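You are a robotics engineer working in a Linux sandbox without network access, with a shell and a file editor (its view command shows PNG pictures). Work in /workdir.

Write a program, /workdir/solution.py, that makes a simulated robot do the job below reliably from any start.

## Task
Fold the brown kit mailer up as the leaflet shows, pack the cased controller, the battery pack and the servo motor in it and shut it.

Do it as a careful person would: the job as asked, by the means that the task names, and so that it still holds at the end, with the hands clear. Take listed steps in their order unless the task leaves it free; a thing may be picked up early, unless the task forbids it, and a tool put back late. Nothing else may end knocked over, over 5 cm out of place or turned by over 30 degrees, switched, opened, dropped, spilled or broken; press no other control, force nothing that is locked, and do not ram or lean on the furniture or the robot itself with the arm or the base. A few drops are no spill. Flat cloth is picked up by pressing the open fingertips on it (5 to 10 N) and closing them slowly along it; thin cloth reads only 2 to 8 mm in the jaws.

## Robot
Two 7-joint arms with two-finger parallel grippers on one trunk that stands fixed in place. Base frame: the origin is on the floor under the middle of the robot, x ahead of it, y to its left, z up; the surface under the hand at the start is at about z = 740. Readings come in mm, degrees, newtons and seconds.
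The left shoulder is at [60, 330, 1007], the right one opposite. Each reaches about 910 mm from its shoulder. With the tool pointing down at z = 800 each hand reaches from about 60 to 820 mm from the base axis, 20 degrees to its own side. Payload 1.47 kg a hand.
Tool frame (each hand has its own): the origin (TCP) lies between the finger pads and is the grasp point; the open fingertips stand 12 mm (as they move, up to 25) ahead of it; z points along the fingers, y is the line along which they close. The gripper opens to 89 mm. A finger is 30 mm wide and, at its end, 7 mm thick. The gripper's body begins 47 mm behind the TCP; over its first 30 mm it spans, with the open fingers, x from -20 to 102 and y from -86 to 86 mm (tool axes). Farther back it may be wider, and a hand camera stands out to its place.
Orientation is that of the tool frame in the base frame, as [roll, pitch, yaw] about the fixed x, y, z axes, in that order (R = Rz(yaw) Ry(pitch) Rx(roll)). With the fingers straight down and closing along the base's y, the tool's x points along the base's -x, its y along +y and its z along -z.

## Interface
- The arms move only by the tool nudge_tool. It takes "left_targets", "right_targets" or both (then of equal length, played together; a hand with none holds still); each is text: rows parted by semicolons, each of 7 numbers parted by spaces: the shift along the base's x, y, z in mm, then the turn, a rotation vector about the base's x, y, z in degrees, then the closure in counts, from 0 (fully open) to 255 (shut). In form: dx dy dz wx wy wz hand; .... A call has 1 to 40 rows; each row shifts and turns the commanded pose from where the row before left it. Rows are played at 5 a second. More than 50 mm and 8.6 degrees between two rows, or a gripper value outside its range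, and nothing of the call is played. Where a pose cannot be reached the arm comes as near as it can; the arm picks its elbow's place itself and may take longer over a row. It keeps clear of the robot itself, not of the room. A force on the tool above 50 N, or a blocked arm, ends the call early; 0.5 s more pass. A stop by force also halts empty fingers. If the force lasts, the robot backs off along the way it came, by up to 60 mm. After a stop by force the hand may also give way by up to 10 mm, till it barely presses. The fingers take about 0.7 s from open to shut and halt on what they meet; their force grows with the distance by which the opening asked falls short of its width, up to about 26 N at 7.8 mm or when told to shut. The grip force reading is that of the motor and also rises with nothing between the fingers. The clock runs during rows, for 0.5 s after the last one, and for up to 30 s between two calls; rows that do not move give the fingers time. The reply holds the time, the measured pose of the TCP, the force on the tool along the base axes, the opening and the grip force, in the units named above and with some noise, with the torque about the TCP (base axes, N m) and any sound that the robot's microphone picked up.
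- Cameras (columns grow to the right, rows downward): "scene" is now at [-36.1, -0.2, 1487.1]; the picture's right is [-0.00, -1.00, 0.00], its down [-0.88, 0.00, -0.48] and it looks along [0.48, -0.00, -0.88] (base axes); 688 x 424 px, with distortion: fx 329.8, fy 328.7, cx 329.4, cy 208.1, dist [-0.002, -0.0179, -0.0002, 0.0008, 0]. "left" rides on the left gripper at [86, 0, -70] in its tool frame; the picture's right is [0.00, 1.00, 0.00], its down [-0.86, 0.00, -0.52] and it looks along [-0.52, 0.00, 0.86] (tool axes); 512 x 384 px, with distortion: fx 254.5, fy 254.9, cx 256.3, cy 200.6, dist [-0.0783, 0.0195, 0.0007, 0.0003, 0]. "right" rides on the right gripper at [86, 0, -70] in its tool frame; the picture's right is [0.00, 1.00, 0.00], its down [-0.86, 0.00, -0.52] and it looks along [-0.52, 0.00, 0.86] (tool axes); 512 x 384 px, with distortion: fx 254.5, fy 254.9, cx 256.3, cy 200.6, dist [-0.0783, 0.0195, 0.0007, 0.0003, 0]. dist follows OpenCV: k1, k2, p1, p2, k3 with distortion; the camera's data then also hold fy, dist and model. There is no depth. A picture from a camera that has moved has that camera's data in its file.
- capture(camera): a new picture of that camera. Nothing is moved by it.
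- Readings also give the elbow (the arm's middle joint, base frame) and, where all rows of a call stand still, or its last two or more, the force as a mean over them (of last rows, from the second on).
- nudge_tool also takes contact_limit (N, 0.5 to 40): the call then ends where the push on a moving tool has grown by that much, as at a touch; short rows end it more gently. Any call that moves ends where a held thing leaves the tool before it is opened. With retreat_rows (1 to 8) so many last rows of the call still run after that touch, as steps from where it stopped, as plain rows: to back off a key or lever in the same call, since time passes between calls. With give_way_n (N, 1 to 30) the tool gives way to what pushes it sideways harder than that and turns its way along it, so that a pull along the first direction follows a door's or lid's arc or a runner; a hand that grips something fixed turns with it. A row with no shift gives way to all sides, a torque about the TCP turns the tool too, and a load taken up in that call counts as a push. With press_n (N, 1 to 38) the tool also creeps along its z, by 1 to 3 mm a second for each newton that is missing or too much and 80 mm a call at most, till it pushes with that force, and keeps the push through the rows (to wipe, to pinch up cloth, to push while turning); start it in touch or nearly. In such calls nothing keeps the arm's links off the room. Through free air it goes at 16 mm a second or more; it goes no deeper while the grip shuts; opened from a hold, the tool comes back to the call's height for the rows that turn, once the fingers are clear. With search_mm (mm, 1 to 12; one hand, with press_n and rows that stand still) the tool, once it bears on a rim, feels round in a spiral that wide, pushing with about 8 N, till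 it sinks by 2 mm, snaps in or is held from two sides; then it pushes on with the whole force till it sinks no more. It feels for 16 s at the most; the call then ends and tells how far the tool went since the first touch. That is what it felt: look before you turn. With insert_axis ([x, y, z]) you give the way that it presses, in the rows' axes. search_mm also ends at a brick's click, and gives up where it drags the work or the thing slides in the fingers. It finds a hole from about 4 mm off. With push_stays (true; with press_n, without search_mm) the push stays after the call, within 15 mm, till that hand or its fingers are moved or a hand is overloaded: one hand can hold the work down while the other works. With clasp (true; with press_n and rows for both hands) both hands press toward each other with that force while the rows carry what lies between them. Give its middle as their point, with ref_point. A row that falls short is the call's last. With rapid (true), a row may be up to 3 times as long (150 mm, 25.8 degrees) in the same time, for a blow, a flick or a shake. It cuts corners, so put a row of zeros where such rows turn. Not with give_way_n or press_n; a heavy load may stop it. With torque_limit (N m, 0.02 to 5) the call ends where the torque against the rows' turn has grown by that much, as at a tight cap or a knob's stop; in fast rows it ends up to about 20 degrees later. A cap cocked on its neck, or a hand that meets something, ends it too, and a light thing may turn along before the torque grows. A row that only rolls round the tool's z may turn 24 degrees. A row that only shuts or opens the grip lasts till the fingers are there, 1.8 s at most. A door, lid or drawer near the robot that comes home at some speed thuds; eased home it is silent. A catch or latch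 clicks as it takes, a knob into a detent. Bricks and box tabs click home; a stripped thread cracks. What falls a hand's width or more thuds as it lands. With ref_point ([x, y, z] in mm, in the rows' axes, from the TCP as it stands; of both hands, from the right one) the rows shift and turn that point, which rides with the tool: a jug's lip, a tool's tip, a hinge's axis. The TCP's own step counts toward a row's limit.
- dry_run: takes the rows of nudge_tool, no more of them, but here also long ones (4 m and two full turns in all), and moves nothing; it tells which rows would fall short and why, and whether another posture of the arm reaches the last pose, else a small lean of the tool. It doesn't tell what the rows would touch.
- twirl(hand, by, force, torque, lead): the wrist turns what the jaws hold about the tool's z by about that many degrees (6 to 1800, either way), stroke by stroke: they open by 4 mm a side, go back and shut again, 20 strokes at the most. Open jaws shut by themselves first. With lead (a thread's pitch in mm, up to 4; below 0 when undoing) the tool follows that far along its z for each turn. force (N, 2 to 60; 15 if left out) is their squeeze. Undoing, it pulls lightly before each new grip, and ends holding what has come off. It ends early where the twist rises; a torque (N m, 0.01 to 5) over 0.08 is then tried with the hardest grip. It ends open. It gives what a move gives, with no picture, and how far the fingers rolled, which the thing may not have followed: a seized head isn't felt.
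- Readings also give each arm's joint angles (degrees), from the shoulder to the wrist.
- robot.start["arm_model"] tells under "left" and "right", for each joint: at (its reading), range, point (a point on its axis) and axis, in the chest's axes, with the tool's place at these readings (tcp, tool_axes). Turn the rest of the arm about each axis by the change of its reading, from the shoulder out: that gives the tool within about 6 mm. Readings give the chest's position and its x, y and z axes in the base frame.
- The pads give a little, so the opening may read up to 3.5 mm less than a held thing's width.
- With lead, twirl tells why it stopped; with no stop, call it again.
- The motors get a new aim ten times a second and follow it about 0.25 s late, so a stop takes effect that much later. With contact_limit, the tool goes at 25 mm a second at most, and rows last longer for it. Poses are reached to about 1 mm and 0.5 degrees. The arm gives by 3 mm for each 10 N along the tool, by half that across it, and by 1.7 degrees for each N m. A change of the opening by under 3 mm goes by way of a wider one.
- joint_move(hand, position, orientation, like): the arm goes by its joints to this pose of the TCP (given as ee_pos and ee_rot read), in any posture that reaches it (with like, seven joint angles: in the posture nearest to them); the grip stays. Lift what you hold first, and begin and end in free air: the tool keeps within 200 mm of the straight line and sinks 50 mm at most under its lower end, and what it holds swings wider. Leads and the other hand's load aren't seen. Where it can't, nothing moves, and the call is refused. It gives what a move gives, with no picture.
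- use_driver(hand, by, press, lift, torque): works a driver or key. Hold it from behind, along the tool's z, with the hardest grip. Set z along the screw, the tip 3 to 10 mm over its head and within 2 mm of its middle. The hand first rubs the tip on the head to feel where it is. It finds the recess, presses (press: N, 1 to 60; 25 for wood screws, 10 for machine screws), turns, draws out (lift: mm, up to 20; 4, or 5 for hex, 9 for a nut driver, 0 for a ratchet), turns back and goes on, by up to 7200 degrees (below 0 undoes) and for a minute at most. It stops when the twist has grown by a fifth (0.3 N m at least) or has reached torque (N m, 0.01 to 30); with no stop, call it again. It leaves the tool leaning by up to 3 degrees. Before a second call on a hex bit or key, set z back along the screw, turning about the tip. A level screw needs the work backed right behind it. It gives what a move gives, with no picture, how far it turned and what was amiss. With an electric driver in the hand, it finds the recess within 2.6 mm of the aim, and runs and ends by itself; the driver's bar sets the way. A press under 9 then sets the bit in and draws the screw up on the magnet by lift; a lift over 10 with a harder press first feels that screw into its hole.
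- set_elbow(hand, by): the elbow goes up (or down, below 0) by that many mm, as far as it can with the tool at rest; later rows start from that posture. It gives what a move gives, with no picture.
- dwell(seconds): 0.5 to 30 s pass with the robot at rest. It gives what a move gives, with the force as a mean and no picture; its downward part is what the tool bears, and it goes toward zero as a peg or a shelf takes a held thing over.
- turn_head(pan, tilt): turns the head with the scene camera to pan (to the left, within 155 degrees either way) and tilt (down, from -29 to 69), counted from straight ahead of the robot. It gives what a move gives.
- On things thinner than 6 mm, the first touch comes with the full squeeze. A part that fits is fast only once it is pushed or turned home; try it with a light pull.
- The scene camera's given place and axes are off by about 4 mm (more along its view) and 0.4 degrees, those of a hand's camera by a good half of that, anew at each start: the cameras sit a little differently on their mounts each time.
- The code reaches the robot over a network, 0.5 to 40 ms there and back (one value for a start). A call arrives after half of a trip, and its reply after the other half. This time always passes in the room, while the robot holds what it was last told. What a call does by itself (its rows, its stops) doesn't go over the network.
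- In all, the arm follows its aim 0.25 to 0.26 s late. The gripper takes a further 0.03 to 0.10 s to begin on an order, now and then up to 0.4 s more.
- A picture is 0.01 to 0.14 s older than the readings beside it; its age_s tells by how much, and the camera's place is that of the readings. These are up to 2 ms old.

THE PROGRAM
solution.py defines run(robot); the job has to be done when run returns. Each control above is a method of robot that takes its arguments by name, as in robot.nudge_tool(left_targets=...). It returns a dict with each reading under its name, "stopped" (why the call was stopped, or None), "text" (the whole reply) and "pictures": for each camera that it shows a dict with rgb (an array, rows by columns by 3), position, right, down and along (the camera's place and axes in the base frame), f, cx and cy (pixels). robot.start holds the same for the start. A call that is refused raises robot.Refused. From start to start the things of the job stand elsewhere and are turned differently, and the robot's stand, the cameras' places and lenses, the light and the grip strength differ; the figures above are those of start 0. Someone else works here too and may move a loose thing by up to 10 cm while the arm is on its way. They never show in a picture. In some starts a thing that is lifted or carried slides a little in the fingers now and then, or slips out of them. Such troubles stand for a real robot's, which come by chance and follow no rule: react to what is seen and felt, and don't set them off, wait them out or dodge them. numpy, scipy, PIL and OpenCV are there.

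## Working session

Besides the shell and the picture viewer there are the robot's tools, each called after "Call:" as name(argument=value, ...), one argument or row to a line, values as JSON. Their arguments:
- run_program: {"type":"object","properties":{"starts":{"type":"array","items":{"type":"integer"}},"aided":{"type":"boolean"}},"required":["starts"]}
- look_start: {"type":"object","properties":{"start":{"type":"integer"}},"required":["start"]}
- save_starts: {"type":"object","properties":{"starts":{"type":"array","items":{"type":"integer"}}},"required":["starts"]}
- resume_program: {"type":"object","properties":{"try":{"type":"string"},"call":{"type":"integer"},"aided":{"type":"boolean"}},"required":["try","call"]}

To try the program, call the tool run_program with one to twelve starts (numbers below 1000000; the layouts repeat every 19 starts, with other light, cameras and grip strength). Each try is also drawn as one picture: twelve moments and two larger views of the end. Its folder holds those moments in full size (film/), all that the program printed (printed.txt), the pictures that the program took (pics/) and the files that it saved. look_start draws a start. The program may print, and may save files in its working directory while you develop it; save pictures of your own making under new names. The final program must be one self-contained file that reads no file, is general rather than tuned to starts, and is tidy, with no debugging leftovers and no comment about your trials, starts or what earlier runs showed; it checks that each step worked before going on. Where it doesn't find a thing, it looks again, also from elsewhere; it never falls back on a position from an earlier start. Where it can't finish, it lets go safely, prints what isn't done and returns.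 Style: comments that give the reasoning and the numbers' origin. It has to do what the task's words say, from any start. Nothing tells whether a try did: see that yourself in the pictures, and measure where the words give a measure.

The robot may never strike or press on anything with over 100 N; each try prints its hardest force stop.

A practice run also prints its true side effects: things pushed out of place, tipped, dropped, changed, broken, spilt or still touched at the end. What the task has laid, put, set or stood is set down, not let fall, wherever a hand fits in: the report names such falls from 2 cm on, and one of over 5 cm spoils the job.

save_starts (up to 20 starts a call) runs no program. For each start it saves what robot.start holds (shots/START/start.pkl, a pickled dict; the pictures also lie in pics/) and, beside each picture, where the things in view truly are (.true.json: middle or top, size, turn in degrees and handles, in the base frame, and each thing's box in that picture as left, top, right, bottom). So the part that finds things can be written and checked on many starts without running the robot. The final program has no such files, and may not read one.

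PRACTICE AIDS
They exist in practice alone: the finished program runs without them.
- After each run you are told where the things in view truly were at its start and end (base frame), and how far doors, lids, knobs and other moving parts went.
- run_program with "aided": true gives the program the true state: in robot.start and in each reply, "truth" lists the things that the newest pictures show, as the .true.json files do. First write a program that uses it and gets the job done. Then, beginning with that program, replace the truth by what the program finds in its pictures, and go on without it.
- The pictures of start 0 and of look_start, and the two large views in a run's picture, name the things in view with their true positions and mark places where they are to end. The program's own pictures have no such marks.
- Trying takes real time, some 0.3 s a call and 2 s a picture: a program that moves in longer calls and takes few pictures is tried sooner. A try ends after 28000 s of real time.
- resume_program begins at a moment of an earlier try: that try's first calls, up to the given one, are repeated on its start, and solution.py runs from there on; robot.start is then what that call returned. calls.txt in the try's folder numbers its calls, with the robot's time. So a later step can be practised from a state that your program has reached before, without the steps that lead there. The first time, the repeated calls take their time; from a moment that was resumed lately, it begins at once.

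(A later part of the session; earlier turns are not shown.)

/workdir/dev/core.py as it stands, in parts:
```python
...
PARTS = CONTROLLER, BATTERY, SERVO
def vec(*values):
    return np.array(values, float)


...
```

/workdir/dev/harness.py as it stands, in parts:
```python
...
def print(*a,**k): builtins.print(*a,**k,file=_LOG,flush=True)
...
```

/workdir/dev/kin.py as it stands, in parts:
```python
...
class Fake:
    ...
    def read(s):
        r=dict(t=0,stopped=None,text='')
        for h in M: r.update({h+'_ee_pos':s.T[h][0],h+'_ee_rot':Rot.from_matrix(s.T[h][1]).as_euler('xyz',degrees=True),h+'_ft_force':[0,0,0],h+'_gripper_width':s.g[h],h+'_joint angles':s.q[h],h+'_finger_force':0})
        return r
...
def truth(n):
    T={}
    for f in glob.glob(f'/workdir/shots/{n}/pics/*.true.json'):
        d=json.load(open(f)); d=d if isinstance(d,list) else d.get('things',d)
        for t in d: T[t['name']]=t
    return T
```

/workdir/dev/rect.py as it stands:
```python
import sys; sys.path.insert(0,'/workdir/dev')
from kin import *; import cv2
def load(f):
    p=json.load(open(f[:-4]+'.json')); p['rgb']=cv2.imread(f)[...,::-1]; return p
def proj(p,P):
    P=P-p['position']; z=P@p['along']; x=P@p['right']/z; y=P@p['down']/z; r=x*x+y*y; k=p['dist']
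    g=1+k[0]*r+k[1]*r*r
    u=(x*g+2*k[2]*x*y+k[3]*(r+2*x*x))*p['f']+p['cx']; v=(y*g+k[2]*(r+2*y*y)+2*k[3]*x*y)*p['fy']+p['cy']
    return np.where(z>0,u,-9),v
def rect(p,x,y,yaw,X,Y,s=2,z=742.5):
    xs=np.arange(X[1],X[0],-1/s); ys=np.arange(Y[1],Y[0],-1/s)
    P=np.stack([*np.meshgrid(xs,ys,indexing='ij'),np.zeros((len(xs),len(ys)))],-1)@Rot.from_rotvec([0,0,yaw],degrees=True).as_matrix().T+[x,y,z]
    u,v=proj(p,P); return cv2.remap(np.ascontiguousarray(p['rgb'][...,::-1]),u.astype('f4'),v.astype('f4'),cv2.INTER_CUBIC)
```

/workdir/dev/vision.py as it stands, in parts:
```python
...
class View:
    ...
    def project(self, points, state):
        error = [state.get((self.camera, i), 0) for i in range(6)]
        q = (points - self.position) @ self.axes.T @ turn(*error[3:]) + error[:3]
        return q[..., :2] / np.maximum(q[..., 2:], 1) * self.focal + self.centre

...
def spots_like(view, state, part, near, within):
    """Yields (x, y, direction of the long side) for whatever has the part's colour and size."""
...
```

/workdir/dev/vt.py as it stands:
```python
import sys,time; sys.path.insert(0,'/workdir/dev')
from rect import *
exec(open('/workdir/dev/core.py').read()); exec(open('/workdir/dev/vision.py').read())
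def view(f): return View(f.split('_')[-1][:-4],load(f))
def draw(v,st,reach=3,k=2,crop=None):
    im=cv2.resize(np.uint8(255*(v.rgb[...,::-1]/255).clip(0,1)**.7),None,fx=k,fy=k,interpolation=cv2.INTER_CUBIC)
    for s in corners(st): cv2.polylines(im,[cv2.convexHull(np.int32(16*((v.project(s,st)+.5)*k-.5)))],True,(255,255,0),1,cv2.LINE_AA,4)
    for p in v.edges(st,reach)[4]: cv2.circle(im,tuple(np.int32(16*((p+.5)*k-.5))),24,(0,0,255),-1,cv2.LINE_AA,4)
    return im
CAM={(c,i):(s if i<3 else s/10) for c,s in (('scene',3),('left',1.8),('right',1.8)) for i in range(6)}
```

View /tmp/m.png

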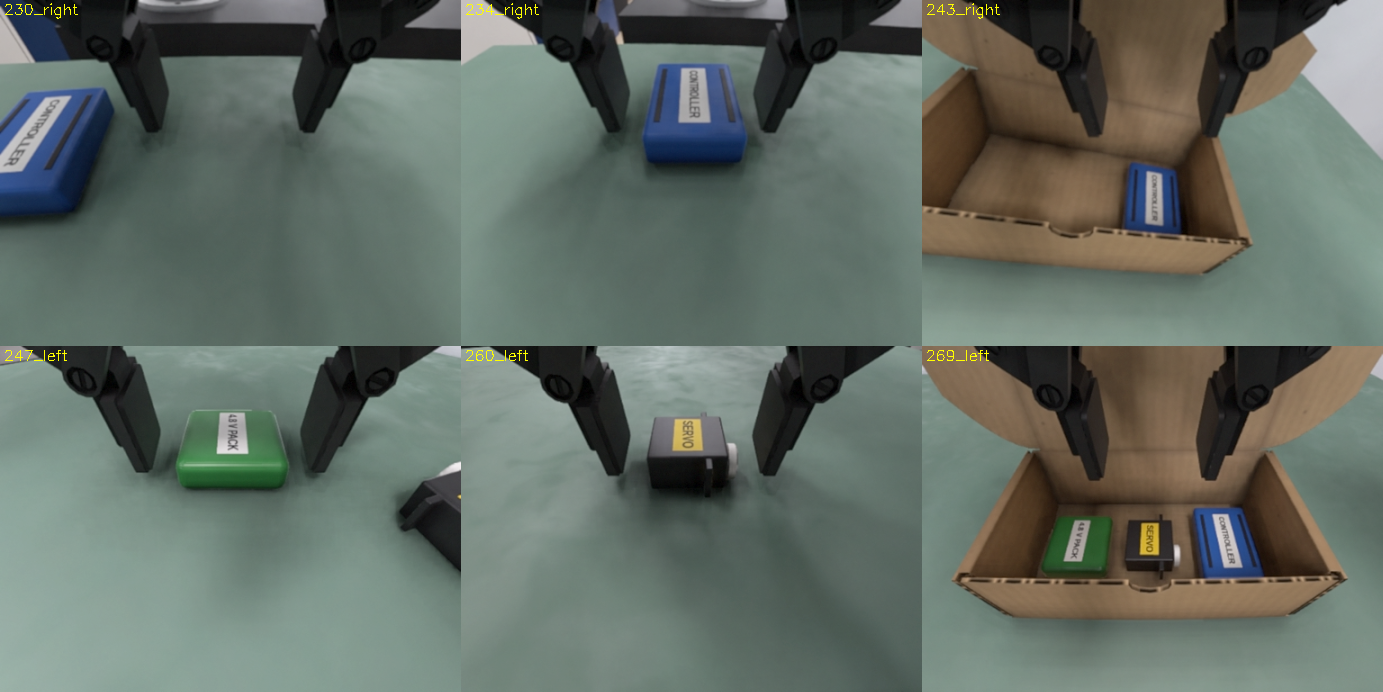

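```bash
cd /workdir; cat > /tmp/t.py <<'E'
exec(open('/workdir/dev/vt.py').read())
for f,ps in (('230_right',[0]),('234_right',[0]),('247_left',[1]),('260_left',[2]),('243_right',[0]),('269_left',[0,1,2])):
    v=view(f'runs/043_start7/pics/{f}.png')
    x=-.86*v.axes[1]-.52*v.axes[2]; z=-.52*v.axes[1]+.86*v.axes[2]; tip=v.position-86*x+88*z
    for p in ps: print(f,tip,np.degrees(np.arctan2(x[1],x[0]))%180,list(spots_like(v,{},PARTS[p],tip,150)))
for n in range(38):
    T=truth(n); o=[]
    for c in('left','right'):
        v=view(f'shots/{n}/pics/000_{c}.png')
        for p in PARTS:
            q=T[p.name]; px=v.project(vec(*q['centre']),{})
            if 40<px[0]<470 and 30<px[1]<225: o.append(p.colour[0]+':'+(' '.join('%2.0f %2.0f %2.0f'%(*(g[:2]-q['centre'][:2]),(g[2]-q['yaw']+90)%180-90) for g in spots_like(v,{},p,q['centre'],150)) or 'none'))
    print(n,' | '.join(o))
E
python3 /tmp/t.py
```

```text
230_right [ 338.  -273.2  751.1] 178.04707808452994 [array([ 355.4, -364. ,    2.6])]
234_right [ 364.3 -364.7  750.4] 2.8024944255721906 [array([ 357. , -363.5,    2.9])]
247_left [571.9 407.9 747.3] 53.95888655270326 [array([578. , 413.9,  53.7])]
260_left [631.8 311.6 751.3] 161.67172433635614 [array([623.3, 312.9, 161.6])]
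243_right [442.2 -36.1 849.2] 0.10186635352960138 [array([450.5, -65.2, 176.6])]
269_left [444.   -6.1 846.7] 178.82187495728843 [array([451. , -69.5, 178.6])]
269_left [444.   -6.1 846.7] 178.82187495728843 [array([453.4,  56.6, 178.4])]
269_left [444.   -6.1 846.7] 178.82187495728843 [array([451.6,  -4.6, 178. ])]
0 g:-3 -1 -0 | y:-6 -2 -1
1 g:-5 -0  0 | y:-1  0  1 | b:-2 -1  0
2 g:-1  0  0 | b: 0 -3 -0
3 b:-3 -5 -0
4 g: 3  0 -0 | y: 0  2  1 | b: 1 -3 -0
5 g: 0 -2 -1 | b: 1 -3  0
6 g:-4 -2 -0 | y: 0 -1  1
7 g: 2 -0 -0 | y: 0 -3  1
8 g:-2  6  0 | y:-5  3  0 | b: 0 -3  0
9 g: 0 -1  0 | y: 1  1  0 | b: 2 -3  0
10 g:-1  2 -1 | y: 1  1 -0 | b:-2  2  0
11 y:-0  5  1 | b: 0 -3  0
12 g: 0 -1 -0 | y: 2  1 -1
13 g: 0 -3  0 | y: 3 -1 -0
14 y: 2  4 -0 | b: 2 -1 -0
15 g:-1  1  0 | y:-2 -1  1 | b:-0 -4  0
16 g:-2 -0  0 | b: 1 -4  0
17 g:-6  0  0 | y:-6  1  0 | b: 2 -2  1 | g:-0  9  0
18 g:-0  0  0 | y: 0  3  1 | b: 2  0 -0
19 g:-1 -1  0 | y:-3 -1 -0
20 g:-3 -0  0 | y: 1 -1  0 | b:-1 -3  0
21 g: 0 -2  1 | y: 2 -1  1
22 g:-2 -0  0 | b: 2 -2  0
23 g:-3 -2 -1 | y:-7 -1  1
24 g: 1 -3 -1 | b: 1  1  0
25 g:-1 -1 -0 | y: 1 -0  1
26 g:-1 -3  1
27 g: 0 -1 -0 | y:-1 -2  0 | b: 0  5 -0
28 g:-1 -2  0 | y: 1 -1 -1 | b: 1 -3  0
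29 g: 1  1 -1 | y: 3  0 -1 | b:-2 -2  0
30 y:-1 -1  1 | b: 0 -1  0
31 g: 4  2 -0 | y: 6  4 -1
32 g:-1  2  0 | y: 2  3 -0
33 y:-3  4  0 | b: 0 -3 -0
34 g:-4 -5  0 | y:-4 -7  0 | b: 1 -1  1
35 g:-1  0  0 | b:-2  2  0
36 g: 1 -1 -1 | y: 0  1 -0 | b: 2 -1  0 | g: 4  4 -0
37 g: 0 -2 -0 | y: 0  0 -0 | b: 2 -1 -0
```

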